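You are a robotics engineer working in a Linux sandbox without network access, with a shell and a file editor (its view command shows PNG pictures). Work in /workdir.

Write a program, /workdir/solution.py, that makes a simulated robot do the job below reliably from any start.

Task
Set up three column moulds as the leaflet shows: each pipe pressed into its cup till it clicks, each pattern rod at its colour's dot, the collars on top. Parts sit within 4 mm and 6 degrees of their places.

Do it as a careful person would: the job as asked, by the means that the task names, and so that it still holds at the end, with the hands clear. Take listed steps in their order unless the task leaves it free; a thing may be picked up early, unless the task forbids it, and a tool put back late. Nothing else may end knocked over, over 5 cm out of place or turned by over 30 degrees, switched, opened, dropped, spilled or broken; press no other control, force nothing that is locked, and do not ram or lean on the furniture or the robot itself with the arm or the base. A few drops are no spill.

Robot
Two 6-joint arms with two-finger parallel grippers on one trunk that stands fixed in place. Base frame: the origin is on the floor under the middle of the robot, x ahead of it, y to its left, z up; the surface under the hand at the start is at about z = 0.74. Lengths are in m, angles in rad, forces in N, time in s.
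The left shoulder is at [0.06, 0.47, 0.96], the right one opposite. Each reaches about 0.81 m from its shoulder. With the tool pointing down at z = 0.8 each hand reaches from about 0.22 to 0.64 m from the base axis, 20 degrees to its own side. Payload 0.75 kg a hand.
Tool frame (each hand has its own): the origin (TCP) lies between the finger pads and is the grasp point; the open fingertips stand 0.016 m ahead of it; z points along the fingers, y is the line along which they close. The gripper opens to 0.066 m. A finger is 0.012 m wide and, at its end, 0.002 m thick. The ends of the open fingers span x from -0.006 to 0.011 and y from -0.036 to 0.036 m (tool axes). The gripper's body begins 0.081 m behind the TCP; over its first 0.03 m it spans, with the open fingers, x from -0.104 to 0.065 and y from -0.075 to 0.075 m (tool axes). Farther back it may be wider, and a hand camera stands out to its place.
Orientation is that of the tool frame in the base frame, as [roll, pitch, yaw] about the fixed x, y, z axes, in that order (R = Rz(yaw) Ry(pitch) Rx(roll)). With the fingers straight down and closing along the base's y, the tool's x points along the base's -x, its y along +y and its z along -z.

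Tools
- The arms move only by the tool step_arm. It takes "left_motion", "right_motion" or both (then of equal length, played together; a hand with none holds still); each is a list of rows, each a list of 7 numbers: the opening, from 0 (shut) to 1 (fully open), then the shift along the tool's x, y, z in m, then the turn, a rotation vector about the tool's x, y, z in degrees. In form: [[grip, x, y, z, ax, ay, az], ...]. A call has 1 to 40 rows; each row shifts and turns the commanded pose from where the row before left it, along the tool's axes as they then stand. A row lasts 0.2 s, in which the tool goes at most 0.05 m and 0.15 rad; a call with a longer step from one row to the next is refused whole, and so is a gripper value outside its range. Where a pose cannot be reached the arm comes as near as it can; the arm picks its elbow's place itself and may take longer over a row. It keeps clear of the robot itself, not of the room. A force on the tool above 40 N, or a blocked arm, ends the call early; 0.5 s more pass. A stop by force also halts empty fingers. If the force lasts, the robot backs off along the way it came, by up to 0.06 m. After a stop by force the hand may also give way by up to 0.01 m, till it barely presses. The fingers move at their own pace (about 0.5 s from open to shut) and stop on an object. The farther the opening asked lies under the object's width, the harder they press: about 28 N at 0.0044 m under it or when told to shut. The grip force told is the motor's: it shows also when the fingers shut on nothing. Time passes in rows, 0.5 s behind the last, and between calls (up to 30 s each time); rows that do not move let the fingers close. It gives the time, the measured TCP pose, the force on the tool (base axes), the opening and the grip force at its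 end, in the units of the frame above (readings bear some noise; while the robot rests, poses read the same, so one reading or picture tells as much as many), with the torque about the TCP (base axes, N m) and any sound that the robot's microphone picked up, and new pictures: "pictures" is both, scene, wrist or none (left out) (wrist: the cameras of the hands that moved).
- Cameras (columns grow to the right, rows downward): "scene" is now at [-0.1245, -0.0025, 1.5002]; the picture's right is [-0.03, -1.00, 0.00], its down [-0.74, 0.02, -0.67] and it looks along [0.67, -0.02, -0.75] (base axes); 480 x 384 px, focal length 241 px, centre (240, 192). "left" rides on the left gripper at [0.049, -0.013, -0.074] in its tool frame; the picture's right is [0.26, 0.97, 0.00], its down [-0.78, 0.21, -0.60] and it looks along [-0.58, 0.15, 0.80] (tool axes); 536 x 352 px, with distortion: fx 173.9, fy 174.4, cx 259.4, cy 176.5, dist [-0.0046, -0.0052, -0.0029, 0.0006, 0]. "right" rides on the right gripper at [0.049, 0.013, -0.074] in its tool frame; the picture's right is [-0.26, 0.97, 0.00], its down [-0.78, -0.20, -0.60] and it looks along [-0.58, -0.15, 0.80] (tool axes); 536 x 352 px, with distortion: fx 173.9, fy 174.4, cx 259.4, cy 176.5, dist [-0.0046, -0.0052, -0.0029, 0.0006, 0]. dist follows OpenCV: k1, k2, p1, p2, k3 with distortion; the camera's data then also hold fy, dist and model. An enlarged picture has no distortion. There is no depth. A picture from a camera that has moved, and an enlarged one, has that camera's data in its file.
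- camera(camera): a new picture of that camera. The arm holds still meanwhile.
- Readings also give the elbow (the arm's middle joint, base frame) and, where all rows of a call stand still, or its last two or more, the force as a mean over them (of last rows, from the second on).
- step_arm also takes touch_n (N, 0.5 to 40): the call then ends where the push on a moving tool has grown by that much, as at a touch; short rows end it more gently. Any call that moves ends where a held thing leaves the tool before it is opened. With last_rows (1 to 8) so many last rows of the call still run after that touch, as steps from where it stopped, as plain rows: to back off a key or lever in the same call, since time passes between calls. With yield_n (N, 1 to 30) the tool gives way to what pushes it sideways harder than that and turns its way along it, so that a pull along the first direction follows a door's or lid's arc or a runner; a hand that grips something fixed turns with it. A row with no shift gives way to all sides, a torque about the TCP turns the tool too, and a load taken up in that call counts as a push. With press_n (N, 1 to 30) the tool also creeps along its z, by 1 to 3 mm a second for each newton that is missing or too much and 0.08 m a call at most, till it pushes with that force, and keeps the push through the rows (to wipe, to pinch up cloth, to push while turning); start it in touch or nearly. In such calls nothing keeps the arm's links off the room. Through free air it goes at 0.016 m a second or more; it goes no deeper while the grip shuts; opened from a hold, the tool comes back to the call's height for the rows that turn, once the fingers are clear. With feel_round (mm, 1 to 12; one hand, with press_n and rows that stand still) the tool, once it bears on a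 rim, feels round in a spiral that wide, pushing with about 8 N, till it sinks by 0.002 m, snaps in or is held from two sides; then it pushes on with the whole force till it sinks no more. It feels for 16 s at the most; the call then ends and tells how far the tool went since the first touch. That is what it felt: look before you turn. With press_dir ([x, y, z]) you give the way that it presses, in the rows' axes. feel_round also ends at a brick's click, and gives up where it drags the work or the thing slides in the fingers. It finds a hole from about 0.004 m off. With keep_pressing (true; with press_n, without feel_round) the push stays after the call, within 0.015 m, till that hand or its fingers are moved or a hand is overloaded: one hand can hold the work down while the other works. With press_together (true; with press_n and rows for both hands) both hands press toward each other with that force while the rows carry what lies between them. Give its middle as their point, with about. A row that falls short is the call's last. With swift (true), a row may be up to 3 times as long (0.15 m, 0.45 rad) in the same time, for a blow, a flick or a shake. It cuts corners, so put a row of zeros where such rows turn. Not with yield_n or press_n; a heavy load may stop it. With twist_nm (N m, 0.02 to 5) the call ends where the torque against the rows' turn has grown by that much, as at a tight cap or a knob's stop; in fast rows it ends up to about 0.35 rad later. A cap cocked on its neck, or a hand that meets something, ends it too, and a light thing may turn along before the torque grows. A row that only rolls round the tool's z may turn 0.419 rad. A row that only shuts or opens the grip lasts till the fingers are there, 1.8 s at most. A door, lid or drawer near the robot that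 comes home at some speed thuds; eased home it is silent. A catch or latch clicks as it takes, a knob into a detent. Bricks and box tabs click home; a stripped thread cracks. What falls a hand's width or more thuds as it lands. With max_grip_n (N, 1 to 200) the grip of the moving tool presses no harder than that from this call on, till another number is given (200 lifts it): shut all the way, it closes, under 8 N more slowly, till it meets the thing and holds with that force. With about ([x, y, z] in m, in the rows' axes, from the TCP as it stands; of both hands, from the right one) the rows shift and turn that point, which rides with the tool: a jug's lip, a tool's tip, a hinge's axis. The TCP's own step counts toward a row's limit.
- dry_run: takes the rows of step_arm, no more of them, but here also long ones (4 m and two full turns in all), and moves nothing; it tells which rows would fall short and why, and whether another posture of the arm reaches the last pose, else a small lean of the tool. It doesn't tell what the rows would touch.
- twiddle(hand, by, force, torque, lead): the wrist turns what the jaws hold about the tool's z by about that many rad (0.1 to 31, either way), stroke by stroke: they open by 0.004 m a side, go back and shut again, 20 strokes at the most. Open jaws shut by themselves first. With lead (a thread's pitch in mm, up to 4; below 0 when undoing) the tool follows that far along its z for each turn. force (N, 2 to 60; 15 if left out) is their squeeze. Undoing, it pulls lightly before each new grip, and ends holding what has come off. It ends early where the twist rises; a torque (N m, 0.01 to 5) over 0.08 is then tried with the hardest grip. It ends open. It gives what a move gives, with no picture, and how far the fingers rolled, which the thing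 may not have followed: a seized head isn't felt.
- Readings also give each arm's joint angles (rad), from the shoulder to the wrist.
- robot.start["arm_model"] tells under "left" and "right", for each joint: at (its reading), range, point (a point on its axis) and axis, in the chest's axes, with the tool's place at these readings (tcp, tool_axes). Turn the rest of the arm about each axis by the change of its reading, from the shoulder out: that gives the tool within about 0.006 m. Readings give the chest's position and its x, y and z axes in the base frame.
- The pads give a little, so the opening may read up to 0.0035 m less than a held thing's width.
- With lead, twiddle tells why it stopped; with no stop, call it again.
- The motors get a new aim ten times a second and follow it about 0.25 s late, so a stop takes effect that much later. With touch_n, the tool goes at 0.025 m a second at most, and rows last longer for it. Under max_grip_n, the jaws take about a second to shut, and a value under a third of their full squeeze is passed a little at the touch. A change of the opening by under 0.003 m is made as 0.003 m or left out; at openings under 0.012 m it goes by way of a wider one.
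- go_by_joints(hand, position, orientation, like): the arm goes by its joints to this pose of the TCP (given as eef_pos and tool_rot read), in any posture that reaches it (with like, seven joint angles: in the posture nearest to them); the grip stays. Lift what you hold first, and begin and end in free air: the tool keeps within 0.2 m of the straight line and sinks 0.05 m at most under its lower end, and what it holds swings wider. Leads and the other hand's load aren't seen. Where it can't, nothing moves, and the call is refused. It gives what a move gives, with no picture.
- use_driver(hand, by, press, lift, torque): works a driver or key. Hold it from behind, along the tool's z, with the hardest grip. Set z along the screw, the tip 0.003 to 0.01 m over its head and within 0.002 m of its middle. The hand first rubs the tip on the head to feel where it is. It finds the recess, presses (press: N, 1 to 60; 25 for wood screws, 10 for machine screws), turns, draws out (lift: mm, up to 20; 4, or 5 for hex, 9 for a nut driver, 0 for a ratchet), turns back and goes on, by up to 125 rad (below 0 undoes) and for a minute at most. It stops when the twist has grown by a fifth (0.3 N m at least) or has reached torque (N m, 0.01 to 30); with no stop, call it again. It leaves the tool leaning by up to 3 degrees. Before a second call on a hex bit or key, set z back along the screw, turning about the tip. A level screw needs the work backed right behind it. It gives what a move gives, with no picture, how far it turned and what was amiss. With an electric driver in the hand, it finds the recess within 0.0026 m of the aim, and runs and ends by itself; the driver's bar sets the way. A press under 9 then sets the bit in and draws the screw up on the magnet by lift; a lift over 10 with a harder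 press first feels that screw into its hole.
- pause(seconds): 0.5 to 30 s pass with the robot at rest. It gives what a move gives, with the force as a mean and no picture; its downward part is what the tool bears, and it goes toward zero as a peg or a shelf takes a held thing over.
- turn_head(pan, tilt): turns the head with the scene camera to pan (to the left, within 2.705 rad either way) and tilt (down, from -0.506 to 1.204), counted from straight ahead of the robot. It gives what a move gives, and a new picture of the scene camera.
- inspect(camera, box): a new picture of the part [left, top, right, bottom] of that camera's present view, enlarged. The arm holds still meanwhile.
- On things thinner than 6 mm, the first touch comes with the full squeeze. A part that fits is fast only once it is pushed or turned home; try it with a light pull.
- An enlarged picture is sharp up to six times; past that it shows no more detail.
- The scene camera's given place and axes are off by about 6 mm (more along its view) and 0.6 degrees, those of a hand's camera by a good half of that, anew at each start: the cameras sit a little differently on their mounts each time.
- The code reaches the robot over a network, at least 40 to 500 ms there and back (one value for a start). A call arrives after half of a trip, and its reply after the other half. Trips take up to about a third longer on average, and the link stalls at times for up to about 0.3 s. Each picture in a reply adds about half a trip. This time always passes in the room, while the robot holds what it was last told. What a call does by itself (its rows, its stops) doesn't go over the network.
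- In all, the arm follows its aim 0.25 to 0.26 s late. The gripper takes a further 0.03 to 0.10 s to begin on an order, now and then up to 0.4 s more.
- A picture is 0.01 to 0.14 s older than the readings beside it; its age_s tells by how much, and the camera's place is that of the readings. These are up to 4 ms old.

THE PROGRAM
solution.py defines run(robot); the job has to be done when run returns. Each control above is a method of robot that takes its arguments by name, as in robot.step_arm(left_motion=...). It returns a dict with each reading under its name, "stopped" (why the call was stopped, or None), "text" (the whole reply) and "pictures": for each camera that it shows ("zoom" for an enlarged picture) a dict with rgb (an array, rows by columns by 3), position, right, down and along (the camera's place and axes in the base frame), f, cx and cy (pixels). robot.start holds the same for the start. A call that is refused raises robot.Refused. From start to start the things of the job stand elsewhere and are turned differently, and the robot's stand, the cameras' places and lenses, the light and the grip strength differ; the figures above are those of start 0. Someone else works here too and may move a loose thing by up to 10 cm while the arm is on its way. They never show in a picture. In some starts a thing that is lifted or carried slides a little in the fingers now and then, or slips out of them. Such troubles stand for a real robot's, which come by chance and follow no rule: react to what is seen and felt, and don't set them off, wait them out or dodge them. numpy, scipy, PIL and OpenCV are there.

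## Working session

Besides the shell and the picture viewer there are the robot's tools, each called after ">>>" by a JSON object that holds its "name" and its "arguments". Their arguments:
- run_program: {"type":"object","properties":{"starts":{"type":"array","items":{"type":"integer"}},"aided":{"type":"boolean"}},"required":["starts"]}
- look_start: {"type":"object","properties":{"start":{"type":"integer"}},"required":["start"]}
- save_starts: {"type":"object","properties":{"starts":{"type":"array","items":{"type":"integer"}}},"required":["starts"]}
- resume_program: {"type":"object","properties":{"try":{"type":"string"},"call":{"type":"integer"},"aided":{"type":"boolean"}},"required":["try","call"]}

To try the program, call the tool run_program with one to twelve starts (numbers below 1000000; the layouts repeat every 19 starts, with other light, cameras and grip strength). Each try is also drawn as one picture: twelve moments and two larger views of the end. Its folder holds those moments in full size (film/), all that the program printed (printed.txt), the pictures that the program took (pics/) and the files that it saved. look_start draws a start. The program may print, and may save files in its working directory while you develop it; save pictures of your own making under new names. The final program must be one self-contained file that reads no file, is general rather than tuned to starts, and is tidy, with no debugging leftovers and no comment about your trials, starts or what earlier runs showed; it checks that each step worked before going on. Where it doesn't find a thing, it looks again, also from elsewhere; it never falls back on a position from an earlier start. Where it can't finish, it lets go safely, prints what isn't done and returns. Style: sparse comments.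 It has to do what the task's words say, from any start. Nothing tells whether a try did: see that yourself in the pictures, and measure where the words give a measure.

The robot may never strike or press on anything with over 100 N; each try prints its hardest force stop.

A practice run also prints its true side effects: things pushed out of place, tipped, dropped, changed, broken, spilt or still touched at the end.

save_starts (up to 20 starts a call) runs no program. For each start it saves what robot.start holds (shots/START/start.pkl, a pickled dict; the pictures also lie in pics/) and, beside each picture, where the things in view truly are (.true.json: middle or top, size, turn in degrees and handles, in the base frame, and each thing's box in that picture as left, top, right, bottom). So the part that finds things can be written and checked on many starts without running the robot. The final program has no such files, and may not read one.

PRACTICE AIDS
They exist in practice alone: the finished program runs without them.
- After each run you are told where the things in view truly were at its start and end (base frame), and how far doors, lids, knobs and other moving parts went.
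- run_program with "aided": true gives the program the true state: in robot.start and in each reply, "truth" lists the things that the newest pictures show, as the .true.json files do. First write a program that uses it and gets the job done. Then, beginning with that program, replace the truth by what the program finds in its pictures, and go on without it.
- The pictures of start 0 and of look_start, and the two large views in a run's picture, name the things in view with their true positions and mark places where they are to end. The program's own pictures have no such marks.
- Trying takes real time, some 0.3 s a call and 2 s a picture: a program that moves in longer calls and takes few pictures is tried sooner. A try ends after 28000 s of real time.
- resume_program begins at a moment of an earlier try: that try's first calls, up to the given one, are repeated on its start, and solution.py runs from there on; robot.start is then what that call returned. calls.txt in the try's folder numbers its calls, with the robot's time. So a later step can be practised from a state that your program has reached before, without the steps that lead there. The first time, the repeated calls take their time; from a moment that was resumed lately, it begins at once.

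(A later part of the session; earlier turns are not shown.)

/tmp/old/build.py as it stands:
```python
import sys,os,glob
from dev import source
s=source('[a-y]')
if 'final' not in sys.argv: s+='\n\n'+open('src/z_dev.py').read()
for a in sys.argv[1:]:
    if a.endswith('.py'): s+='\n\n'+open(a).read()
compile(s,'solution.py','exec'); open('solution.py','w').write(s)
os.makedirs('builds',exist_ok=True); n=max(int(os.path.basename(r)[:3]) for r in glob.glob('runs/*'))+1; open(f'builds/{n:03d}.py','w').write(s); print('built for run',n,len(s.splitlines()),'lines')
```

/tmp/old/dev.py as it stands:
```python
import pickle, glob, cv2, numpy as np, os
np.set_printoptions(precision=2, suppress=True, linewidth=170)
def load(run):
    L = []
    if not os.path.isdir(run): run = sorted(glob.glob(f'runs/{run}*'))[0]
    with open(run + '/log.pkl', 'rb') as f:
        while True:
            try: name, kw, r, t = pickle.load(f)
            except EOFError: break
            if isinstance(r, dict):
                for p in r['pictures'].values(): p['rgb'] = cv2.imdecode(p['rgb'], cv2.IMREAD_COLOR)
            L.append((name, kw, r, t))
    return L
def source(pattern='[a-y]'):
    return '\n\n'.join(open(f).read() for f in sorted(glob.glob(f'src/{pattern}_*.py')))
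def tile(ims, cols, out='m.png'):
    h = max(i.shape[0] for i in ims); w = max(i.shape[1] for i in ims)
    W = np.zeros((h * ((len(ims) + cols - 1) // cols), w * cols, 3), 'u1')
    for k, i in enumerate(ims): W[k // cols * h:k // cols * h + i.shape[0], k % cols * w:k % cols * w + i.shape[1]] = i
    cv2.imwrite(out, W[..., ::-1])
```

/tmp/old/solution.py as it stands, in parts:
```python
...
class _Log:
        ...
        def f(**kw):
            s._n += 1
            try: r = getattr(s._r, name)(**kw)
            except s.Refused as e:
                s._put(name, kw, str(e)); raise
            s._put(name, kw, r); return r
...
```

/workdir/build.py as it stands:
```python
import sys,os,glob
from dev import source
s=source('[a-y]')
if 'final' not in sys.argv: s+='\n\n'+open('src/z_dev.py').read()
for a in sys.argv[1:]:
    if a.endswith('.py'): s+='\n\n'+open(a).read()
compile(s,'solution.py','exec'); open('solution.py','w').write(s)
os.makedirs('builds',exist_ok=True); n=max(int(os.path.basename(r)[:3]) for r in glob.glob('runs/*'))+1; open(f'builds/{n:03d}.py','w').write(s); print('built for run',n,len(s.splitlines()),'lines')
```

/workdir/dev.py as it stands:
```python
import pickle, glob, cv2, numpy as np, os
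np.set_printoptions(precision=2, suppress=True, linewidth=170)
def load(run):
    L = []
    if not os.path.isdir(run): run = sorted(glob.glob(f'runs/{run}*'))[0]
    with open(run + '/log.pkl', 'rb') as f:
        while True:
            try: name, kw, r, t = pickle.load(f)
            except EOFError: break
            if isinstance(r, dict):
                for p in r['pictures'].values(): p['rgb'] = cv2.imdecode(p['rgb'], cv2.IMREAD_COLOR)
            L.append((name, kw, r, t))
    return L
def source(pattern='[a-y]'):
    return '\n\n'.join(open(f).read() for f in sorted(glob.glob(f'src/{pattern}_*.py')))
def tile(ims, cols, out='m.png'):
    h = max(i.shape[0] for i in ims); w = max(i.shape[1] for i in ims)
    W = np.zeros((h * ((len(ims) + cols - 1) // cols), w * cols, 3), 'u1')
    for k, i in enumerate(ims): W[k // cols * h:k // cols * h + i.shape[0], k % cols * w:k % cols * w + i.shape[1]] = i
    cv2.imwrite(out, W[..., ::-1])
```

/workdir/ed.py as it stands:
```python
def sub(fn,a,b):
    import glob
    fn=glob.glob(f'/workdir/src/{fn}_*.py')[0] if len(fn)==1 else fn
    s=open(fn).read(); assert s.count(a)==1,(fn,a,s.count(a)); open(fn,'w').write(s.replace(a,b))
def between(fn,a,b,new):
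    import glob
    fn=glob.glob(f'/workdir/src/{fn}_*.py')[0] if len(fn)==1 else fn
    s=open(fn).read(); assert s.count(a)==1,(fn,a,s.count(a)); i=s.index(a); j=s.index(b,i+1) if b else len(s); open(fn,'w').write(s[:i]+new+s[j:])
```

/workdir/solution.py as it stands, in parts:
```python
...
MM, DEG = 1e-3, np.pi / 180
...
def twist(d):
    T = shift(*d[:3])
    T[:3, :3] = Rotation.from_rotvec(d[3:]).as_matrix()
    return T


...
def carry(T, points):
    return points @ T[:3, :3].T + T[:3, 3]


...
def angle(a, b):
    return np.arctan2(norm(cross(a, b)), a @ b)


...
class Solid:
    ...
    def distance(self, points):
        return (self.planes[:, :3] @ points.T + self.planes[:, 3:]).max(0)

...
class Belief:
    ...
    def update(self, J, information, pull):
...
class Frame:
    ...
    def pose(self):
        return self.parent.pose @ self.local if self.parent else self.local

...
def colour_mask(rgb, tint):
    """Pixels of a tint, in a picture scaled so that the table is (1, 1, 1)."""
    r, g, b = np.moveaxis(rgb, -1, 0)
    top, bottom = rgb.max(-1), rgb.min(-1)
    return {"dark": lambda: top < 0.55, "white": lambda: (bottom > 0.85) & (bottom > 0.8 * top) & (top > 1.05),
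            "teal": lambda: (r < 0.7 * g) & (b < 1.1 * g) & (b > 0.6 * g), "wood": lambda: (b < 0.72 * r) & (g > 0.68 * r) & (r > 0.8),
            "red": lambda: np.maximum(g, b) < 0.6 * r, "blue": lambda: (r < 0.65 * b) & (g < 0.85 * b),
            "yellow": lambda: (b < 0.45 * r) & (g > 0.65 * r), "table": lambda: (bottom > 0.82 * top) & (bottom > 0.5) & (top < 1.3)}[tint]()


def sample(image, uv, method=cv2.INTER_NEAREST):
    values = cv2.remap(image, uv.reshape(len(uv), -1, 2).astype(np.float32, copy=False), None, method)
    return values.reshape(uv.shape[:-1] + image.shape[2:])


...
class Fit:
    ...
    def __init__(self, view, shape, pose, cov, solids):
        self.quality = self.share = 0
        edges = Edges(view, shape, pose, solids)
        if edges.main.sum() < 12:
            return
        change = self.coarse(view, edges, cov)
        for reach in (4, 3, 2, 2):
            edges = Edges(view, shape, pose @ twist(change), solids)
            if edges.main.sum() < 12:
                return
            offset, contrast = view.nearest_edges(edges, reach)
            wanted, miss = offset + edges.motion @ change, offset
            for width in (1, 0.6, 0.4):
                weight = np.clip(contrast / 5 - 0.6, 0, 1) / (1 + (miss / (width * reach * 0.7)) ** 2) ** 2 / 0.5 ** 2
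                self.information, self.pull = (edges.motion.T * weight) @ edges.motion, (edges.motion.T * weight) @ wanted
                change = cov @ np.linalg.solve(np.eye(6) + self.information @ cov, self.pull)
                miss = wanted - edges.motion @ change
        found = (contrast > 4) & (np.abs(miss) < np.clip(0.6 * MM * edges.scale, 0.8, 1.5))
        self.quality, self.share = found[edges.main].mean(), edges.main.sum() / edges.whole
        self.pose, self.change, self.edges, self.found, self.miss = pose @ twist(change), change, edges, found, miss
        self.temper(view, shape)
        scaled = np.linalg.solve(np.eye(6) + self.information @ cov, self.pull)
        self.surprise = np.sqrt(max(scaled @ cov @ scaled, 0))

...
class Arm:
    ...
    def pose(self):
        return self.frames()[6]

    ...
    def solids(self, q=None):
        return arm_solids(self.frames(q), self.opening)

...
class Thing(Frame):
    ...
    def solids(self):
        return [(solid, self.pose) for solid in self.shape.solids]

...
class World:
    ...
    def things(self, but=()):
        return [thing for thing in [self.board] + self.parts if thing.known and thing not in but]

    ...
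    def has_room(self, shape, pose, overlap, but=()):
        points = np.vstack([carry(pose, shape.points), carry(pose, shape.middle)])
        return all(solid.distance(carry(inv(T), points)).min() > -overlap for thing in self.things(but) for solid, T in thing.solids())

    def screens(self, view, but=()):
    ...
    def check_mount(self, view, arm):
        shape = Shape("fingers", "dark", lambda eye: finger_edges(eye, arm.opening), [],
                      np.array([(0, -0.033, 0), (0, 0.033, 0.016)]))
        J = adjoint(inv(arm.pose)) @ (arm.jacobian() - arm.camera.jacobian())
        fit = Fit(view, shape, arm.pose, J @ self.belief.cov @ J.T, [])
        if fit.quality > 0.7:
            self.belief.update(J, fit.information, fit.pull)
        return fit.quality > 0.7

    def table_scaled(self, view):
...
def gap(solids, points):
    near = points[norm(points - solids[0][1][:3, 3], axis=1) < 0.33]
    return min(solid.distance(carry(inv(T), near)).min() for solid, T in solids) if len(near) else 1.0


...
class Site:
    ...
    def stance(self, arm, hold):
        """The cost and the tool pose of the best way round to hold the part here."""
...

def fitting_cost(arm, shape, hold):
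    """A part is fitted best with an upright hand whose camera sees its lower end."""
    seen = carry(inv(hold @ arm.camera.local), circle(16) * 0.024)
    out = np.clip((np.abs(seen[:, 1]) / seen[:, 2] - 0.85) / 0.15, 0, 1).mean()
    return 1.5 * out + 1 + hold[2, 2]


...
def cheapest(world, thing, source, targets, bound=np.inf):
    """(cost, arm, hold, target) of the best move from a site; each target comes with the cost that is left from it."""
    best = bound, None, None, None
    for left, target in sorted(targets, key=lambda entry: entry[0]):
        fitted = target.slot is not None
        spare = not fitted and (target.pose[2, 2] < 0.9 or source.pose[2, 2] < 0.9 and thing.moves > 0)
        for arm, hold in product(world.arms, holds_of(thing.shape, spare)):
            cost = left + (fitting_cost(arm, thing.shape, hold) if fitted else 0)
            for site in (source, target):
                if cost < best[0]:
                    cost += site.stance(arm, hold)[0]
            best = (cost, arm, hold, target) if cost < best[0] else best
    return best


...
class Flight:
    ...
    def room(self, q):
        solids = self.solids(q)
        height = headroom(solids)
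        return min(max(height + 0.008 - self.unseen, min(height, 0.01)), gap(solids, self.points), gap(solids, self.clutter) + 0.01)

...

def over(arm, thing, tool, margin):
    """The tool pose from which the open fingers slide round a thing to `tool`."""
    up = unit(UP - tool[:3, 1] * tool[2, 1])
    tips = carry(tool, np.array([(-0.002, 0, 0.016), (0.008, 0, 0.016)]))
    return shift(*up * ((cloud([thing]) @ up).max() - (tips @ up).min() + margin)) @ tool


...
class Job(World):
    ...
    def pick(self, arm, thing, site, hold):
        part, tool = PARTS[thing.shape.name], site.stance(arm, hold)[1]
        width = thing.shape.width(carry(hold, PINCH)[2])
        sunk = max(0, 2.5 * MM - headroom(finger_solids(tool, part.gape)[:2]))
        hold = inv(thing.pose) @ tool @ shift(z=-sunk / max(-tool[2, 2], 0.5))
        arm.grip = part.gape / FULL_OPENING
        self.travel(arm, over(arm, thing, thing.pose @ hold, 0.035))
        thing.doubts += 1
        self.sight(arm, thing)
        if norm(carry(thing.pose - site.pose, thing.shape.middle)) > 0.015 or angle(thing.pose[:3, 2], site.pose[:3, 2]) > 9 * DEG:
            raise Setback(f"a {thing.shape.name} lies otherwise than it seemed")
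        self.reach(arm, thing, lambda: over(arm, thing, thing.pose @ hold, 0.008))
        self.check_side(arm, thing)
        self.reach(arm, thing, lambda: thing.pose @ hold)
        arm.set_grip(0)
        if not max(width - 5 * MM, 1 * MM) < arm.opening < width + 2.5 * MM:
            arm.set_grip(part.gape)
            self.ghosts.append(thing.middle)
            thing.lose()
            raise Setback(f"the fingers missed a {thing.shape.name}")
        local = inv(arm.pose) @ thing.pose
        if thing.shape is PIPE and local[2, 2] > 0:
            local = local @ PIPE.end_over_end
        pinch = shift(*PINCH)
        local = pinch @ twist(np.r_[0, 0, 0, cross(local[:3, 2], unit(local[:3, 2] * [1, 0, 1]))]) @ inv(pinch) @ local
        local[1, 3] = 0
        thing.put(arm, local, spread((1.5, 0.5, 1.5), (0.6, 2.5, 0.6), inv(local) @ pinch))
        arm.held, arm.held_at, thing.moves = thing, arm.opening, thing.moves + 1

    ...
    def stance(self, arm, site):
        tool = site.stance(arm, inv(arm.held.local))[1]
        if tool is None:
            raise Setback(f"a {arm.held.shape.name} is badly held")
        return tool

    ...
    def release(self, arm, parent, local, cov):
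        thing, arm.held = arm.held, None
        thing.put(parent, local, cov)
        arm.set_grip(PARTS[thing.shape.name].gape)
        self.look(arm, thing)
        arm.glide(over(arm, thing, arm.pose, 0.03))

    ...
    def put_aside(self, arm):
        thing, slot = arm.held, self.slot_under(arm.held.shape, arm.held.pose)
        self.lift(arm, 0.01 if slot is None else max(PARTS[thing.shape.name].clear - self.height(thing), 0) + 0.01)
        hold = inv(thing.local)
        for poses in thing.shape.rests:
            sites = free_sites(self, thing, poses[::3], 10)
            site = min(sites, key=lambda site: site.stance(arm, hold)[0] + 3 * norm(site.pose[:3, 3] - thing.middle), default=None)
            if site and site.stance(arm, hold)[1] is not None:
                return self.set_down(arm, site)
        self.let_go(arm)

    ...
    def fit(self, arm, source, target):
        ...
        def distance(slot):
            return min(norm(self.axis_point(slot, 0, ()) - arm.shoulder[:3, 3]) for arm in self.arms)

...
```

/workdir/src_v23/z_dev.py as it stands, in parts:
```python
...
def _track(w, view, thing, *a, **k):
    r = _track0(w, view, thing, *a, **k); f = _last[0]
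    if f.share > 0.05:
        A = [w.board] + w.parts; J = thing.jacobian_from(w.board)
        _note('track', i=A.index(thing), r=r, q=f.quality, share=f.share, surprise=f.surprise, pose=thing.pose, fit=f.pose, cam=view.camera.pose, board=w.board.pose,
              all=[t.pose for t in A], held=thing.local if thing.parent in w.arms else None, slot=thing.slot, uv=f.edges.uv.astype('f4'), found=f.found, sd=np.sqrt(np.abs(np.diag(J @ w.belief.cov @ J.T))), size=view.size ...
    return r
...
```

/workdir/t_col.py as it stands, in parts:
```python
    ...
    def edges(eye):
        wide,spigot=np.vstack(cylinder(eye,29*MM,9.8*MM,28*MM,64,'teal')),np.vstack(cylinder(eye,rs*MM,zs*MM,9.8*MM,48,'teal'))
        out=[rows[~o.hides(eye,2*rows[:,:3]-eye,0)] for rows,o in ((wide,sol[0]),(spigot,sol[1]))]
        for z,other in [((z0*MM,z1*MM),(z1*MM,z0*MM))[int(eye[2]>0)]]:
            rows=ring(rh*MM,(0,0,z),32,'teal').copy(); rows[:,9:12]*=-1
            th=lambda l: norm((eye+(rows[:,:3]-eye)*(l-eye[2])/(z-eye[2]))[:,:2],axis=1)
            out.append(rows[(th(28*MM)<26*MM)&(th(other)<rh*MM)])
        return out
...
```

```bash
cd /workdir && python3 - <<'EOF'
from ed import *
between('d','    return {"dark": lambda: top < 0.55','\n\ndef sample(','''    tests = {"dark": lambda: top < 0.55,
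             "white": lambda: (bottom > 0.85) & (bottom > 0.8 * top) & (top > 1.05),
             "teal": lambda: (r < 0.7 * g) & (b < 1.1 * g) & (b > 0.6 * g),
             "wood": lambda: (b < 0.72 * r) & (g > 0.68 * r) & (r > 0.8),
             "red": lambda: np.maximum(g, b) < 0.6 * r,
             "blue": lambda: (r < 0.65 * b) & (g < 0.85 * b),
             "yellow": lambda: (b < 0.45 * r) & (g > 0.65 * r),
             "table": lambda: (bottom > 0.82 * top) & (bottom > 0.5) & (top < 1.3)}
    return tests[tint]()
''')
sub('d','self.pose, self.change, self.edges, self.found, self.miss = pose @ twist(change), change, edges, found, miss','self.pose, self.change, self.edges = pose @ twist(change), change, edges')
sub('z','found=f.found','found=np.ones(len(f.edges.uv),bool)')
sub('f','''        return all(solid.distance(carry(inv(T), points)).min() > -overlap for thing in self.things(but) for solid, T in thing.solids())''',
'''        return all(solid.distance(carry(inv(T), points)).min() > -overlap
                   for thing in self.things(but) for solid, T in thing.solids())''')
sub('f','''            self.belief.update(J, fit.information, fit.pull)
        return fit.quality > 0.7
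''','''            self.belief.update(J, fit.information, fit.pull)
''')
sub('g','''        return min(max(height + 0.008 - self.unseen, min(height, 0.01)), gap(solids, self.points), gap(solids, self.clutter) + 0.01)''',
'''        below = max(height + 0.008 - self.unseen, min(height, 0.01))
        return min(below, gap(solids, self.points), gap(solids, self.clutter) + 0.01)''')
sub('g','def fitting_cost(arm, shape, hold):','def fitting_cost(arm, hold):')
sub('g','fitting_cost(arm, thing.shape, hold)','fitting_cost(arm, hold)')
sub('h','def over(arm, thing, tool, margin):','def over(thing, tool, margin):')
sub('h','over(arm, thing, thing.pose @ hold, 0.035)','over(thing, thing.pose @ hold, 0.035)')
sub('h','over(arm, thing, thing.pose @ hold, 0.008)','over(thing, thing.pose @ hold, 0.008)')
sub('h','over(arm, thing, arm.pose, 0.03)','over(thing, arm.pose, 0.03)')
sub('h','''        if norm(carry(thing.pose - site.pose, thing.shape.middle)) > 0.015 or angle(thing.pose[:3, 2], site.pose[:3, 2]) > 9 * DEG:''',
'''        moved = norm(carry(thing.pose - site.pose, thing.shape.middle))
        if moved > 0.015 or angle(thing.pose[:3, 2], site.pose[:3, 2]) > 9 * DEG:''')
sub('h','''            site = min(sites, key=lambda site: site.stance(arm, hold)[0] + 3 * norm(site.pose[:3, 3] - thing.middle), default=None)''',
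'''            site = min(sites, default=None,
                       key=lambda site: site.stance(arm, hold)[0] + 3 * norm(site.pose[:3, 3] - thing.middle))''')
EOF
python3 build.py final && sed -n 400,422p solution.py && export OMP_NUM_THREADS=1 && timeout 400 python3 t_survey.py 0 7 12 2>&1 | tail -8 | cut -c1-200 && timeout 150 python3 t_mc.py 0 3 | cut -c1-200; rm -rf src_v24; cp -r src src_v24
```

```text
built for run 25 1710 lines
# ---------------------------------------------------------------- pictures

WORKSPACE = ((0.2, 0.84), (-0.76, 0.58))


def colour_mask(rgb, tint):
    """Pixels of a tint, in a picture scaled so that the table is (1, 1, 1)."""
    r, g, b = np.moveaxis(rgb, -1, 0)
    top, bottom = rgb.max(-1), rgb.min(-1)
    tests = {"dark": lambda: top < 0.55,
             "white": lambda: (bottom > 0.85) & (bottom > 0.8 * top) & (top > 1.05),
             "teal": lambda: (r < 0.7 * g) & (b < 1.1 * g) & (b > 0.6 * g),
             "wood": lambda: (b < 0.72 * r) & (g > 0.68 * r) & (r > 0.8),
             "red": lambda: np.maximum(g, b) < 0.6 * r,
             "blue": lambda: (r < 0.65 * b) & (g < 0.85 * b),
             "yellow": lambda: (b < 0.45 * r) & (g > 0.65 * r),
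             "table": lambda: (bottom > 0.82 * top) & (bottom > 0.5) & (top < 1.3)}
    return tests[tint]()


def sample(image, uv, method=cv2.INTER_NEAREST):
    values = cv2.remap(image, uv.reshape(len(uv), -1, 2).astype(np.float32, copy=False), None, method)
    return values.reshape(uv.shape[:-1] + image.shape[2:])
0 f 711 t19.6 board [ 515.4  -126.39] missing [] max err 10.6 | Traceback (most recent call last):
  File "/workdir/t_survey.py", line 28, in <module>
    res=[w.track(hv,t) for t in w.things()]; print(int(m),''.join({True:'+',False:'X',None:'.'}[r] for r in res),end=' ')
                                                   ~~~^^^
TypeError: int() argument must be a string, a bytes-like object or a real number, not 'NoneType'
{'rod': np.float64(0.743), 'collar': np.float64(0.723), 'cup': np.float64(0.703), 'pipe': np.float64(0.736)}
0 16 moves 16 t4  
1 8 moves 15 t4  
2 15 moves 16 t3  
```

>>> {"name": "run_program", "arguments": {"starts": [64,65,66,67,68,69,70,71,72,73,74,75], "aided": false}}

```text
start 64: the program ran to its end; ended at 750 s after 541 calls; force stops 0; side effects: none; picture: runs/025_start64/film.png
truly, at the start (base frame, m): end cup middle [0.281, 0.0, 0.751], turned -75.0 degrees; red pattern rod middle [0.63, -0.253, 0.81], turned -77.0 degrees; pouring collar middle [0.459, -0.353, 0.754], turned -93.0 degrees; end cup middle [0.382, -0.106, 0.751], turned 65.0 degrees; blue pattern rod middle [0.598, -0.403, 0.81], turned 125.0 degrees; pouring collar middle [0.505, -0.457, 0.754], turned -75.0 degrees; end cup middle [0.606, 0.044, 0.751], turned -168.0 degrees; yellow pattern rod middle [0.349, -0.277, 0.81], turned -152.0 degrees; pouring collar middle [0.676, -0.433, 0.754], turned -91.0 degrees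; mould pipe middle [0.433, 0.15, 0.79], turned -77.0 degrees; mould pipe middle [0.539, 0.158, 0.765], turned 57.0 degrees; mould pipe middle [0.665, 0.171, 0.765], turned 31.0 degrees; letter t middle [0.562, 0.274, 0.759], turned -90.0 degrees; letter r middle [0.562, 0.316, 0.759], turned -90.0 degrees; brass letter holder middle [0.453, 0.4, 0.76], turned -90.0 degrees; letter e middle [0.606, 0.274, 0.759], turned -90.0 degrees
truly, at the end (base frame, m): end cup middle [0.518, -0.17, 0.763], turned -79.0 degrees; pouring collar middle [0.517, -0.259, 0.861], turned -143.0 degrees; end cup middle [0.517, -0.082, 0.763], turned 49.0 degrees; pouring collar middle [0.518, -0.17, 0.861], turned -29.0 degrees; end cup middle [0.518, -0.259, 0.763], turned -177.0 degrees; yellow pattern rod middle [0.519, -0.258, 0.827], turned -157.0 degrees; pouring collar middle [0.517, -0.082, 0.861], turned -47.0 degrees; mould pipe middle [0.517, -0.082, 0.807], turned -168.0 degrees; mould pipe middle [0.518, -0.259, 0.807], turned -143.0 degrees; mould pipe middle [0.518, -0.17, 0.807], turned 170.0 degrees; rose lip balm middle [0.372, -0.604, 0.776], turned -90.0 degrees; honey lip balm middle [0.372, -0.65, 0.776], turned -90.0 degrees; mint lip balm middle [0.372, -0.696, 0.776], turned -40.0 degrees; honey lip balm middle [0.418, -0.604, 0.776], turned -40.0 degrees; mint lip balm middle [0.418, -0.65, 0.776], turned -90.0 degrees; rose lip balm middle [0.418, -0.696, 0.776], turned -40.0 degrees
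planning anew: stopped in row 4 (right hand): the held thing left the tool
planning anew: stopped in row 20 (right hand): the held thing left the tool
planning anew: stopped in row 4 (right hand): the held thing left the tool

start 65: the program ran to its end; ended at 665 s after 514 calls; force stops 0; side effects: none; picture: runs/025_start65/film.png
truly, at the start (base frame, m): end cup middle [0.407, -0.049, 0.751], turned 100.0 degrees; red pattern rod middle [0.6, -0.329, 0.81], turned -158.0 degrees; pouring collar middle [0.462, -0.382, 0.754], turned 65.0 degrees; end cup middle [0.458, 0.164, 0.751], turned -176.0 degrees; blue pattern rod middle [0.67, -0.182, 0.81], turned -44.0 degrees; pouring collar middle [0.597, -0.43, 0.754], turned -4.0 degrees; end cup middle [0.634, 0.069, 0.751], turned 115.0 degrees; yellow pattern rod middle [0.409, -0.193, 0.81], turned -11.0 degrees; pouring collar middle [0.753, -0.385, 0.754], turned 45.0 degrees; mould pipe middle [0.347, 0.199, 0.765], turned -40.0 degrees; mould pipe middle [0.483, 0.273, 0.765], turned -100.0 degrees; mould pipe middle [0.7, 0.234, 0.765], turned 105.0 degrees; brass letter holder middle [0.503, 0.45, 0.76], turned -90.0 degrees; letter t middle [0.612, 0.324, 0.759], turned -90.0 degrees; letter r middle [0.612, 0.366, 0.759], turned -90.0 degrees; letter r middle [0.612, 0.408, 0.759], turned -90.0 degrees
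truly, at the end (base frame, m): end cup middle [0.567, -0.032, 0.763], turned 134.0 degrees; red pattern rod middle [0.567, -0.032, 0.827], turned -106.0 degrees; pouring collar middle [0.567, -0.12, 0.861], turned 171.0 degrees; end cup middle [0.568, -0.12, 0.763], turned 147.0 degrees; pouring collar middle [0.567, -0.032, 0.861], turned 87.0 degrees; end cup middle [0.568, -0.208, 0.763], turned 52.0 degrees; yellow pattern rod middle [0.567, -0.208, 0.827], turned -6.0 degrees; pouring collar middle [0.568, -0.207, 0.861], turned 116.0 degrees; mould pipe middle [0.567, -0.032, 0.807], turned 113.0 degrees; mould pipe middle [0.568, -0.12, 0.807], turned 29.0 degrees; mould pipe middle [0.568, -0.208, 0.807], turned 57.0 degrees; honey lip balm middle [0.422, -0.6, 0.776], turned -90.0 degrees; rose lip balm middle [0.422, -0.554, 0.776], turned -90.0 degrees; mint lip balm middle [0.422, -0.646, 0.776], turned -40.0 degrees; mint lip balm middle [0.468, -0.6, 0.776], turned -90.0 degrees; honey lip balm middle [0.468, -0.554, 0.776], turned -40.0 degrees

start 66: the program ran to its end; ended at 885 s after 532 calls; force stops 0; side effects: none; picture: runs/025_start66/film.png
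truly, at the start (base frame, m): end cup middle [0.355, 0.105, 0.751], turned -138.0 degrees; red pattern rod middle [0.391, -0.109, 0.81], turned -5.0 degrees; pouring collar middle [0.384, -0.195, 0.754], turned -57.0 degrees; end cup middle [0.446, 0.204, 0.751], turned 55.0 degrees; blue pattern rod middle [0.639, -0.228, 0.81], turned 36.0 degrees; pouring collar middle [0.524, -0.326, 0.754], turned -152.0 degrees; end cup middle [0.557, 0.191, 0.751], turned 143.0 degrees; yellow pattern rod middle [0.432, -0.314, 0.81], turned -65.0 degrees; pouring collar middle [0.677, -0.319, 0.754], turned 109.0 degrees; mould pipe middle [0.307, 0.297, 0.765], turned -12.0 degrees; mould pipe middle [0.502, 0.319, 0.765], turned -25.0 degrees; mould pipe middle [0.631, 0.308, 0.765], turned 57.0 degrees; letter t middle [0.562, 0.424, 0.759], turned -90.0 degrees; letter r middle [0.562, 0.466, 0.759], turned -90.0 degrees; brass letter holder middle [0.453, 0.55, 0.76], turned -90.0 degrees; letter e middle [0.606, 0.424, 0.759], turned -90.0 degrees
truly, at the end (base frame, m): end cup middle [0.519, -0.019, 0.763], turned -155.0 degrees; red pattern rod middle [0.518, 0.069, 0.827], turned -66.0 degrees; pouring collar middle [0.518, -0.109, 0.861], turned -6.0 degrees; end cup middle [0.518, -0.109, 0.763], turned 3.0 degrees; pouring collar middle [0.518, 0.068, 0.861], turned -127.0 degrees; end cup middle [0.518, 0.068, 0.763], turned 129.0 degrees; pouring collar middle [0.519, -0.02, 0.861], turned 137.0 degrees; mould pipe middle [0.519, -0.019, 0.807], turned 91.0 degrees; mould pipe middle [0.518, 0.068, 0.807], turned 76.0 degrees; mould pipe middle [0.518, -0.109, 0.807], turned 6.0 degrees; mint lip balm middle [0.372, -0.546, 0.776], turned -40.0 degrees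; honey lip balm middle [0.372, -0.5, 0.776], turned -90.0 degrees; rose lip balm middle [0.418, -0.546, 0.776], turned -40.0 degrees; rose lip balm middle [0.372, -0.454, 0.776], turned -90.0 degrees; mint lip balm middle [0.418, -0.5, 0.776], turned -90.0 degrees; honey lip balm middle [0.464, -0.546, 0.776], turned 10.0 degrees
planning anew: stopped in row 13 (left hand): the held thing left the tool
planning anew: stopped in row 17 (left hand): the held thing left the tool

start 67: the program ran to its end; ended at 692 s after 409 calls; force stops 0; side effects: none; picture: runs/025_start67/film.png
truly, at the start (base frame, m): end cup middle [0.376, -0.253, 0.751], turned 132.0 degrees; red pattern rod middle [0.52, -0.552, 0.81], turned -114.0 degrees; pouring collar middle [0.322, -0.601, 0.754], turned -77.0 degrees; end cup middle [0.479, -0.105, 0.751], turned -97.0 degrees; blue pattern rod middle [0.583, -0.418, 0.81], turned 53.0 degrees; pouring collar middle [0.617, -0.509, 0.754], turned 165.0 degrees; end cup middle [0.616, -0.16, 0.751], turned 161.0 degrees; yellow pattern rod middle [0.434, -0.508, 0.81], turned -168.0 degrees; pouring collar middle [0.621, -0.6, 0.754], turned -28.0 degrees; mould pipe middle [0.37, 0.041, 0.765], turned 169.0 degrees; mould pipe middle [0.495, 0.002, 0.765], turned 143.0 degrees; mould pipe middle [0.613, -0.005, 0.765], turned 29.0 degrees; letter t middle [0.562, 0.124, 0.759], turned -90.0 degrees; brass letter holder middle [0.453, 0.25, 0.76], turned -90.0 degrees; letter r middle [0.562, 0.166, 0.759], turned -90.0 degrees; letter e middle [0.606, 0.124, 0.759], turned -90.0 degrees
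truly, at the end (base frame, m): end cup middle [0.519, -0.32, 0.763], turned 135.0 degrees; red pattern rod middle [0.519, -0.232, 0.827], turned -73.0 degrees; pouring collar middle [0.518, -0.409, 0.861], turned -7.0 degrees; end cup middle [0.518, -0.232, 0.763], turned -121.0 degrees; blue pattern rod middle [0.52, -0.32, 0.827], turned 67.0 degrees; pouring collar middle [0.519, -0.32, 0.861], turned -146.0 degrees; end cup middle [0.518, -0.408, 0.763], turned 67.0 degrees; yellow pattern rod middle [0.518, -0.409, 0.827], turned -153.0 degrees; pouring collar middle [0.519, -0.232, 0.861], turned 41.0 degrees; mould pipe middle [0.518, -0.232, 0.807], turned 126.0 degrees; mould pipe middle [0.519, -0.32, 0.807], turned -97.0 degrees; mould pipe middle [0.518, -0.408, 0.807], turned 13.0 degrees; rose lip balm middle [0.372, -0.754, 0.776], turned -90.0 degrees; honey lip balm middle [0.418, -0.754, 0.776], turned -40.0 degrees; honey lip balm middle [0.372, -0.8, 0.776], turned -90.0 degrees; mint lip balm middle [0.464, -0.754, 0.776], turned 10.0 degrees

start 68: the program ran to its end; ended at 627 s after 461 calls; force stops 0; side effects: none; picture: runs/025_start68/film.png
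truly, at the start (base frame, m): end cup middle [0.424, 0.016, 0.751], turned 25.0 degrees; red pattern rod middle [0.582, -0.457, 0.81], turned -42.0 degrees; pouring collar middle [0.34, -0.459, 0.754], turned 96.0 degrees; end cup middle [0.585, 0.036, 0.751], turned -84.0 degrees; blue pattern rod middle [0.625, -0.286, 0.81], turned 140.0 degrees; pouring collar middle [0.422, -0.459, 0.754], turned -81.0 degrees; end cup middle [0.599, -0.059, 0.751], turned 177.0 degrees; yellow pattern rod middle [0.462, -0.37, 0.81], turned 135.0 degrees; pouring collar middle [0.764, -0.453, 0.754], turned 94.0 degrees; mould pipe middle [0.352, 0.142, 0.765], turned -65.0 degrees; mould pipe middle [0.51, 0.155, 0.79], turned -101.0 degrees; mould pipe middle [0.589, 0.149, 0.765], turned -40.0 degrees; letter t middle [0.562, 0.274, 0.759], turned -90.0 degrees; brass letter holder middle [0.453, 0.4, 0.76], turned -90.0 degrees; letter r middle [0.562, 0.316, 0.759], turned -90.0 degrees; letter e middle [0.606, 0.274, 0.759], turned -90.0 degrees
truly, at the end (base frame, m): end cup middle [0.518, -0.083, 0.763], turned 0.0 degrees; pouring collar middle [0.519, -0.171, 0.861], turned 155.0 degrees; end cup middle [0.518, -0.258, 0.763], turned -153.0 degrees; pouring collar middle [0.517, -0.083, 0.861], turned -166.0 degrees; end cup middle [0.519, -0.17, 0.763], turned -130.0 degrees; yellow pattern rod middle [0.517, -0.259, 0.827], turned 145.0 degrees; pouring collar middle [0.517, -0.258, 0.861], turned 159.0 degrees; mould pipe middle [0.519, -0.17, 0.807], turned 24.0 degrees; mould pipe middle [0.518, -0.083, 0.807], turned -160.0 degrees; mould pipe middle [0.518, -0.258, 0.807], turned -35.0 degrees; rose lip balm middle [0.372, -0.604, 0.776], turned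 -90.0 degrees; honey lip balm middle [0.372, -0.65, 0.776], turned -90.0 degrees; mint lip balm middle [0.372, -0.696, 0.776], turned -40.0 degrees; honey lip balm middle [0.418, -0.604, 0.776], turned -40.0 degrees; mint lip balm middle [0.418, -0.65, 0.776], turned -90.0 degrees; rose lip balm middle [0.418, -0.696, 0.776], turned -40.0 degrees

start 69: the program ran to its end; ended at 655 s after 481 calls; force stops 0; side effects: none; picture: runs/025_start69/film.png
truly, at the start (base frame, m): end cup middle [0.314, -0.097, 0.751], turned -42.0 degrees; red pattern rod middle [0.635, -0.324, 0.81], turned -106.0 degrees; pouring collar middle [0.381, -0.421, 0.754], turned 51.0 degrees; end cup middle [0.419, -0.083, 0.751], turned 145.0 degrees; blue pattern rod middle [0.696, -0.397, 0.81], turned 115.0 degrees; pouring collar middle [0.488, -0.462, 0.754], turned -63.0 degrees; end cup middle [0.57, 0.01, 0.751], turned 97.0 degrees; yellow pattern rod middle [0.47, -0.33, 0.81], turned -46.0 degrees; pouring collar middle [0.592, -0.499, 0.754], turned -57.0 degrees; mould pipe middle [0.428, 0.166, 0.765], turned -21.0 degrees; mould pipe middle [0.54, 0.107, 0.765], turned 119.0 degrees; mould pipe middle [0.666, 0.115, 0.765], turned 172.0 degrees
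truly, at the end (base frame, m): end cup middle [0.569, -0.219, 0.763], turned -45.0 degrees; pouring collar middle [0.567, -0.307, 0.861], turned 87.0 degrees; end cup middle [0.569, -0.131, 0.763], turned 135.0 degrees; pouring collar middle [0.569, -0.218, 0.861], turned 12.0 degrees; end cup middle [0.567, -0.308, 0.763], turned -1.0 degrees; yellow pattern rod middle [0.567, -0.308, 0.827], turned -50.0 degrees; pouring collar middle [0.568, -0.13, 0.861], turned -11.0 degrees; mould pipe middle [0.569, -0.131, 0.807], turned 11.0 degrees; mould pipe middle [0.569, -0.219, 0.807], turned 24.0 degrees; mould pipe middle [0.567, -0.308, 0.807], turned 53.0 degrees; rose lip balm middle [0.422, -0.654, 0.776], turned -90.0 degrees; honey lip balm middle [0.422, -0.7, 0.776], turned -90.0 degrees; honey lip balm middle [0.468, -0.654, 0.776], turned -40.0 degrees; mint lip balm middle [0.422, -0.746, 0.776], turned -40.0 degrees; mint lip balm middle [0.468, -0.7, 0.776], turned -90.0 degrees; rose lip balm middle [0.468, -0.746, 0.776], turned -40.0 degrees
planning anew: a collar is not where it was

start 70: the program ran to its end; ended at 728 s after 450 calls; force stops 0; side effects: none; picture: runs/025_start70/film.png
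truly, at the start (base frame, m): end cup middle [0.299, -0.018, 0.751], turned -151.0 degrees; red pattern rod middle [0.631, -0.463, 0.81], turned 155.0 degrees; pouring collar middle [0.284, -0.47, 0.754], turned 63.0 degrees; end cup middle [0.498, -0.01, 0.751], turned -75.0 degrees; blue pattern rod middle [0.619, -0.378, 0.81], turned 122.0 degrees; pouring collar middle [0.4, -0.519, 0.754], turned -139.0 degrees; end cup middle [0.621, -0.077, 0.751], turned -37.0 degrees; yellow pattern rod middle [0.372, -0.35, 0.81], turned -59.0 degrees; pouring collar middle [0.54, -0.555, 0.754], turned -137.0 degrees; mould pipe middle [0.408, 0.136, 0.765], turned -158.0 degrees; mould pipe middle [0.5, 0.103, 0.765], turned -172.0 degrees; mould pipe middle [0.631, 0.09, 0.765], turned 29.0 degrees; letter t middle [0.562, 0.224, 0.759], turned -90.0 degrees; brass letter holder middle [0.453, 0.35, 0.76], turned -90.0 degrees; letter r middle [0.562, 0.266, 0.759], turned -90.0 degrees; letter r middle [0.562, 0.308, 0.759], turned -90.0 degrees
truly, at the end (base frame, m): end cup middle [0.519, -0.131, 0.763], turned -173.0 degrees; pouring collar middle [0.52, -0.308, 0.861], turned -132.0 degrees; end cup middle [0.518, -0.22, 0.763], turned -55.0 degrees; pouring collar middle [0.518, -0.22, 0.861], turned -40.0 degrees; end cup middle [0.519, -0.308, 0.763], turned 1.0 degrees; yellow pattern rod middle [0.52, -0.309, 0.827], turned -60.0 degrees; pouring collar middle [0.519, -0.131, 0.861], turned -147.0 degrees; mould pipe middle [0.519, -0.131, 0.807], turned -85.0 degrees; mould pipe middle [0.518, -0.22, 0.807], turned 45.0 degrees; mould pipe middle [0.519, -0.308, 0.807], turned 23.0 degrees; rose lip balm middle [0.372, -0.654, 0.776], turned -90.0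 degrees; honey lip balm middle [0.372, -0.7, 0.776], turned -90.0 degrees; honey lip balm middle [0.418, -0.654, 0.776], turned -40.0 degrees; mint lip balm middle [0.372, -0.746, 0.776], turned -40.0 degrees; mint lip balm middle [0.418, -0.7, 0.776], turned -90.0 degrees; mint lip balm middle [0.464, -0.654, 0.776], turned 10.0 degrees

start 71: the program ran to its end; ended at 629 s after 457 calls; force stops 0; side effects: none; picture: runs/025_start71/film.png
truly, at the start (base frame, m): end cup middle [0.349, -0.023, 0.751], turned -127.0 degrees; red pattern rod middle [0.404, -0.338, 0.81], turned -110.0 degrees; pouring collar middle [0.465, -0.481, 0.754], turned -83.0 degrees; end cup middle [0.477, -0.015, 0.751], turned -68.0 degrees; blue pattern rod middle [0.626, -0.384, 0.81], turned -158.0 degrees; pouring collar middle [0.579, -0.512, 0.754], turned 179.0 degrees; end cup middle [0.661, -0.192, 0.751], turned 160.0 degrees; yellow pattern rod middle [0.321, -0.406, 0.81], turned 138.0 degrees; pouring collar middle [0.766, -0.533, 0.754], turned -86.0 degrees; mould pipe middle [0.363, 0.111, 0.765], turned 122.0 degrees; mould pipe middle [0.47, 0.142, 0.765], turned -148.0 degrees; mould pipe middle [0.644, 0.073, 0.765], turned 129.0 degrees; letter t middle [0.562, 0.224, 0.759], turned -90.0 degrees; brass letter holder middle [0.453, 0.35, 0.76], turned -90.0 degrees; letter r middle [0.562, 0.266, 0.759], turned -90.0 degrees
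truly, at the end (base frame, m): end cup middle [0.518, -0.131, 0.763], turned -153.0 degrees; red pattern rod middle [0.518, -0.131, 0.827], turned -64.0 degrees; pouring collar middle [0.518, -0.219, 0.861], turned -33.0 degrees; end cup middle [0.519, -0.219, 0.763], turned -48.0 degrees; pouring collar middle [0.517, -0.131, 0.861], turned -135.0 degrees; end cup middle [0.517, -0.308, 0.763], turned 90.0 degrees; yellow pattern rod middle [0.517, -0.309, 0.827], turned 144.0 degrees; pouring collar middle [0.517, -0.309, 0.861], turned 55.0 degrees; mould pipe middle [0.518, -0.131, 0.807], turned 134.0 degrees; mould pipe middle [0.519, -0.219, 0.807], turned -17.0 degrees; mould pipe middle [0.517, -0.308, 0.807], turned -24.0 degrees; rose lip balm middle [0.372, -0.654, 0.776], turned -90.0 degrees; honey lip balm middle [0.372, -0.7, 0.776], turned -90.0 degrees; honey lip balm middle [0.418, -0.654, 0.776], turned -40.0 degrees; mint lip balm middle [0.418, -0.7, 0.776], turned -90.0 degrees; mint lip balm middle [0.372, -0.746, 0.776], turned -40.0 degrees
planning anew: stopped in row 5 (left hand): the held thing left the tool

start 72: the program ran to its end; ended at 692 s after 488 calls; force stops 0; side effects: none; picture: runs/025_start72/film.png
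truly, at the start (base frame, m): end cup middle [0.364, 0.04, 0.751], turned -22.0 degrees; red pattern rod middle [0.517, -0.207, 0.81], turned 86.0 degrees; pouring collar middle [0.422, -0.238, 0.754], turned 158.0 degrees; end cup middle [0.469, 0.193, 0.751], turned -100.0 degrees; blue pattern rod middle [0.715, -0.178, 0.81], turned -176.0 degrees; pouring collar middle [0.543, -0.297, 0.754], turned -142.0 degrees; end cup middle [0.614, 0.113, 0.751], turned 89.0 degrees; yellow pattern rod middle [0.429, -0.138, 0.81], turned -51.0 degrees; pouring collar middle [0.745, -0.265, 0.754], turned 50.0 degrees; mould pipe middle [0.375, 0.259, 0.765], turned -94.0 degrees; mould pipe middle [0.407, 0.368, 0.765], turned 80.0 degrees; mould pipe middle [0.637, 0.306, 0.765], turned -161.0 degrees; letter t middle [0.562, 0.424, 0.759], turned -90.0 degrees; letter r middle [0.562, 0.466, 0.759], turned -90.0 degrees; letter e middle [0.606, 0.424, 0.759], turned -90.0 degrees; letter r middle [0.562, 0.508, 0.759], turned -90.0 degrees
truly, at the end (base frame, m): end cup middle [0.518, -0.019, 0.763], turned -35.0 degrees; red pattern rod middle [0.517, 0.069, 0.827], turned 136.0 degrees; pouring collar middle [0.517, 0.068, 0.861], turned -160.0 degrees; end cup middle [0.517, 0.068, 0.763], turned -112.0 degrees; pouring collar middle [0.518, -0.019, 0.861], turned 158.0 degrees; end cup middle [0.518, -0.107, 0.763], turned 8.0 degrees; pouring collar middle [0.519, -0.108, 0.861], turned 164.0 degrees; mould pipe middle [0.518, -0.019, 0.807], turned 99.0 degrees; mould pipe middle [0.517, 0.068, 0.807], turned 72.0 degrees; mould pipe middle [0.518, -0.107, 0.807], turned 24.0 degrees; mint lip balm middle [0.372, -0.546, 0.776], turned -40.0 degrees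; honey lip balm middle [0.372, -0.5, 0.776], turned -90.0 degrees; rose lip balm middle [0.418, -0.546, 0.776], turned -40.0 degrees; mint lip balm middle [0.418, -0.5, 0.776], turned -90.0 degrees; rose lip balm middle [0.372, -0.454, 0.776], turned -90.0 degrees; honey lip balm middle [0.464, -0.546, 0.776], turned 10.0 degrees

start 73: the program ran to its end; ended at 663 s after 488 calls; force stops 0; side effects: none; picture: runs/025_start73/film.png
truly, at the start (base frame, m): end cup middle [0.308, 0.034, 0.751], turned -34.0 degrees; red pattern rod middle [0.4, -0.086, 0.81], turned 96.0 degrees; pouring collar middle [0.319, -0.274, 0.754], turned -110.0 degrees; end cup middle [0.626, 0.059, 0.751], turned -44.0 degrees; blue pattern rod middle [0.657, -0.148, 0.81], turned -35.0 degrees; pouring collar middle [0.432, -0.275, 0.754], turned 14.0 degrees; end cup middle [0.652, 0.161, 0.751], turned 40.0 degrees; yellow pattern rod middle [0.506, -0.222, 0.81], turned -7.0 degrees; pouring collar middle [0.627, -0.291, 0.754], turned 55.0 degrees; mould pipe middle [0.435, 0.258, 0.765], turned -46.0 degrees; mould pipe middle [0.54, 0.29, 0.79], turned -100.0 degrees; mould pipe middle [0.647, 0.268, 0.765], turned 97.0 degrees; letter t middle [0.562, 0.424, 0.759], turned -90.0 degrees; letter r middle [0.562, 0.466, 0.759], turned -90.0 degrees; letter e middle [0.606, 0.424, 0.759], turned -90.0 degrees; brass letter holder middle [0.453, 0.55, 0.76], turned -90.0 degrees
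truly, at the end (base frame, m): end cup middle [0.518, -0.02, 0.763], turned -17.0 degrees; red pattern rod middle [0.518, 0.069, 0.827], turned 113.0 degrees; pouring collar middle [0.517, -0.108, 0.861], turned 2.0 degrees; end cup middle [0.518, -0.108, 0.763], turned -125.0 degrees; blue pattern rod middle [0.52, -0.021, 0.827], turned -18.0 degrees; pouring collar middle [0.518, 0.068, 0.861], turned 63.0 degrees; end cup middle [0.518, 0.068, 0.763], turned -30.0 degrees; pouring collar middle [0.518, -0.021, 0.861], turned 89.0 degrees; mould pipe middle [0.518, 0.068, 0.807], turned 68.0 degrees; mould pipe middle [0.518, -0.02, 0.807], turned -86.0 degrees; mould pipe middle [0.518, -0.108, 0.807], turned 22.0 degrees; mint lip balm middle [0.372, -0.546, 0.776], turned -40.0 degrees; honey lip balm middle [0.372, -0.5, 0.776], turned -90.0 degrees; rose lip balm middle [0.418, -0.546, 0.776], turned -40.0 degrees; rose lip balm middle [0.372, -0.454, 0.776], turned -90.0 degrees; mint lip balm middle [0.418, -0.5, 0.776], turned -90.0 degrees
planning anew: stopped in row 18 (left hand): the held thing left the tool
planning anew: a cup is not where it was
planning anew: stopped in row 9 (right hand): the held thing left the tool

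start 74: the program ran to its end; ended at 739 s after 488 calls; force stops 0; side effects: none; picture: runs/025_start74/film.png
truly, at the start (base frame, m): end cup middle [0.339, 0.036, 0.751], turned 167.0 degrees; red pattern rod middle [0.584, -0.264, 0.81], turned 21.0 degrees; pouring collar middle [0.365, -0.273, 0.754], turned -138.0 degrees; end cup middle [0.522, 0.199, 0.751], turned -89.0 degrees; blue pattern rod middle [0.646, -0.025, 0.81], turned 98.0 degrees; pouring collar middle [0.477, -0.264, 0.754], turned -107.0 degrees; end cup middle [0.636, 0.092, 0.751], turned 48.0 degrees; yellow pattern rod middle [0.354, -0.125, 0.81], turned -145.0 degrees; pouring collar middle [0.752, -0.283, 0.754], turned -118.0 degrees; mould pipe middle [0.332, 0.172, 0.765], turned 29.0 degrees; mould pipe middle [0.467, 0.309, 0.765], turned 52.0 degrees; mould pipe middle [0.619, 0.261, 0.765], turned 161.0 degrees; letter t middle [0.562, 0.424, 0.759], turned -90.0 degrees; letter e middle [0.606, 0.424, 0.759], turned -90.0 degrees; brass letter holder middle [0.453, 0.55, 0.76], turned -90.0 degrees
truly, at the end (base frame, m): end cup middle [0.519, -0.021, 0.763], turned 129.0 degrees; red pattern rod middle [0.519, 0.067, 0.827], turned 96.0 degrees; pouring collar middle [0.518, 0.068, 0.861], turned -98.0 degrees; end cup middle [0.519, 0.068, 0.763], turned -103.0 degrees; pouring collar middle [0.519, -0.021, 0.861], turned -18.0 degrees; end cup middle [0.518, -0.109, 0.763], turned -68.0 degrees; pouring collar middle [0.517, -0.109, 0.861], turned -59.0 degrees; mould pipe middle [0.519, -0.021, 0.807], turned 175.0 degrees; mould pipe middle [0.518, -0.109, 0.807], turned 6.0 degrees; mould pipe middle [0.519, 0.068, 0.807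], turned 83.0 degrees; mint lip balm middle [0.372, -0.546, 0.776], turned -40.0 degrees; honey lip balm middle [0.372, -0.5, 0.776], turned -90.0 degrees; rose lip balm middle [0.418, -0.546, 0.776], turned -40.0 degrees; rose lip balm middle [0.372, -0.454, 0.776], turned -90.0 degrees; mint lip balm middle [0.418, -0.5, 0.776], turned -90.0 degrees; honey lip balm middle [0.464, -0.546, 0.776], turned 10.0 degrees

start 75: the program ran to its end; ended at 675 s after 533 calls; force stops 0; side effects: none; picture: runs/025_start75/film.png
truly, at the start (base frame, m): end cup middle [0.291, 0.01, 0.751], turned 31.0 degrees; red pattern rod middle [0.486, -0.227, 0.81], turned 16.0 degrees; pouring collar middle [0.318, -0.247, 0.754], turned -89.0 degrees; end cup middle [0.403, 0.082, 0.751], turned -87.0 degrees; blue pattern rod middle [0.573, -0.21, 0.81], turned -64.0 degrees; pouring collar middle [0.551, -0.328, 0.754], turned -95.0 degrees; end cup middle [0.639, 0.072, 0.751], turned -162.0 degrees; yellow pattern rod middle [0.386, -0.159, 0.81], turned -164.0 degrees; pouring collar middle [0.66, -0.244, 0.754], turned -98.0 degrees; mould pipe middle [0.359, 0.223, 0.765], turned -73.0 degrees; mould pipe middle [0.535, 0.308, 0.79], turned -73.0 degrees; mould pipe middle [0.705, 0.267, 0.765], turned 63.0 degrees; letter t middle [0.562, 0.424, 0.759], turned -90.0 degrees; letter r middle [0.562, 0.466, 0.759], turned -90.0 degrees; letter e middle [0.606, 0.424, 0.759], turned -90.0 degrees; brass letter holder middle [0.453, 0.55, 0.76], turned -90.0 degrees
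truly, at the end (base frame, m): end cup middle [0.519, -0.02, 0.763], turned -33.0 degrees; red pattern rod middle [0.518, 0.067, 0.827], turned 78.0 degrees; pouring collar middle [0.519, -0.108, 0.861], turned 6.0 degrees; end cup middle [0.518, 0.068, 0.763], turned -103.0 degrees; pouring collar middle [0.518, 0.068, 0.861], turned -50.0 degrees; end cup middle [0.519, -0.108, 0.763], turned 125.0 degrees; pouring collar middle [0.519, -0.021, 0.861], turned -77.0 degrees; mould pipe middle [0.518, 0.068, 0.807], turned 75.0 degrees; mould pipe middle [0.519, -0.02, 0.807], turned -147.0 degrees; mould pipe middle [0.519, -0.108, 0.807], turned 14.0 degrees; mint lip balm middle [0.372, -0.546, 0.776], turned -40.0 degrees; honey lip balm middle [0.372, -0.5, 0.776], turned -90.0 degrees; rose lip balm middle [0.418, -0.546, 0.776], turned -40.0 degrees; rose lip balm middle [0.372, -0.454, 0.776], turned -90.0 degrees; mint lip balm middle [0.418, -0.5, 0.776], turned -90.0 degrees; honey lip balm middle [0.464, -0.546, 0.776], turned 10.0 degrees
planning anew: stopped in row 4 (left hand): the held thing left the tool
```

```bash
cd /workdir && cat ends.py && python3 ends.py 025 && ls -la m.png && cmp solution.py runs/025_start64/solution.py && echo same; for d in runs/025_start*; do echo "$d: $(grep -c . $d/printed.txt) lines, not done: $(grep -c 'not done' $d/printed.txt)"; done; head -5 runs/025_start64/calls.txt | cut -c1-200; ls runs/025_start64 runs/025_start64/film; ls runs/025_start64/pics | wc -l; ls runs/025_start64/pics | tail -4
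```

```text
"""ends.py NNN [NNN..]: the moulds in each run's last enlarged head pictures"""
import sys,glob,json,cv2,numpy as np
from dev import tile,source
exec(source('[a-d]'))
ims=[]
for run in sorted(sum([glob.glob(f'runs/{a}*') for a in sys.argv[1:]],[])):
    P=[]
    for fn in sorted(glob.glob(run+'/pics/*_zoom.png'),key=lambda s:int(s.split('/')[-1].split('_')[0]))[::-1]:
        j=json.load(open(fn[:-3]+'json')); j['rgb']=cv2.imread(fn)[...,::-1].copy()
        n=int(fn.split('/')[-1].split('_')[0])
        if P and n<last-1: break
        if j['f']<1000: P.append(j); last=n
        if len(P)>1 and any(abs(P[-1]['cx']-p['cx'])+abs(P[-1]['cy']-p['cy'])<1 for p in P[:-1]): P.pop(); break
    im=stitch(P)['rgb']; r,g,b=[im[...,i].astype(float) for i in range(3)]
    m=cv2.morphologyEx(((r<0.75*g)&(b<1.15*g)&(b>0.65*g)&(g>40)).astype('u1'),cv2.MORPH_OPEN,np.ones((9,9),'u1'))
    m[:,-60:]=0; y,x=np.unravel_index(cv2.GaussianBlur(cv2.blur(m.astype('f4'),(240,40)),(0,0),15).argmax(),m.shape)
    x,y=int(np.clip(x-165,0,m.shape[1]-330)),int(np.clip(y-60,0,m.shape[0]-235))
    im=np.ascontiguousarray(im[y:y+235,x:x+330]); cv2.putText(im,run.split('/')[-1],(4,228),0,0.55,(255,255,0),1,cv2.LINE_AA); ims.append(im)
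tile(ims,4)
-rw-r--r-- 1 agent agent 1246708 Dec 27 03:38 m.png
same
runs/025_start64: 3 lines, not done: 0
runs/025_start65: 0 lines, not done: 0
runs/025_start66: 2 lines, not done: 0
runs/025_start67: 0 lines, not done: 0
runs/025_start68: 0 lines, not done: 0
runs/025_start69: 1 lines, not done: 0
runs/025_start70: 0 lines, not done: 0
runs/025_start71: 1 lines, not done: 0
runs/025_start72: 0 lines, not done: 0
runs/025_start73: 3 lines, not done: 0
runs/025_start74: 0 lines, not done: 0
runs/025_start75: 1 lines, not done: 0
1 1.1 s turn_head
2 1.9 s go_by_joints
3 2.7 s go_by_joints
4 6.5 s step_arm
5 10.1 s step_arm
runs/025_start64:
calls.txt
film
film.png
pics
printed.txt
solution.py

runs/025_start64/film:
00_0s.png
01_43s.png
02_66s.png
03_101s.png
04_130s.png
05_162s.png
06_213s.png
07_273s.png
08_342s.png
09_512s.png
10_631s.png
11_750s.png
622
586_zoom.json
586_zoom.png
587_zoom.json
587_zoom.png
```

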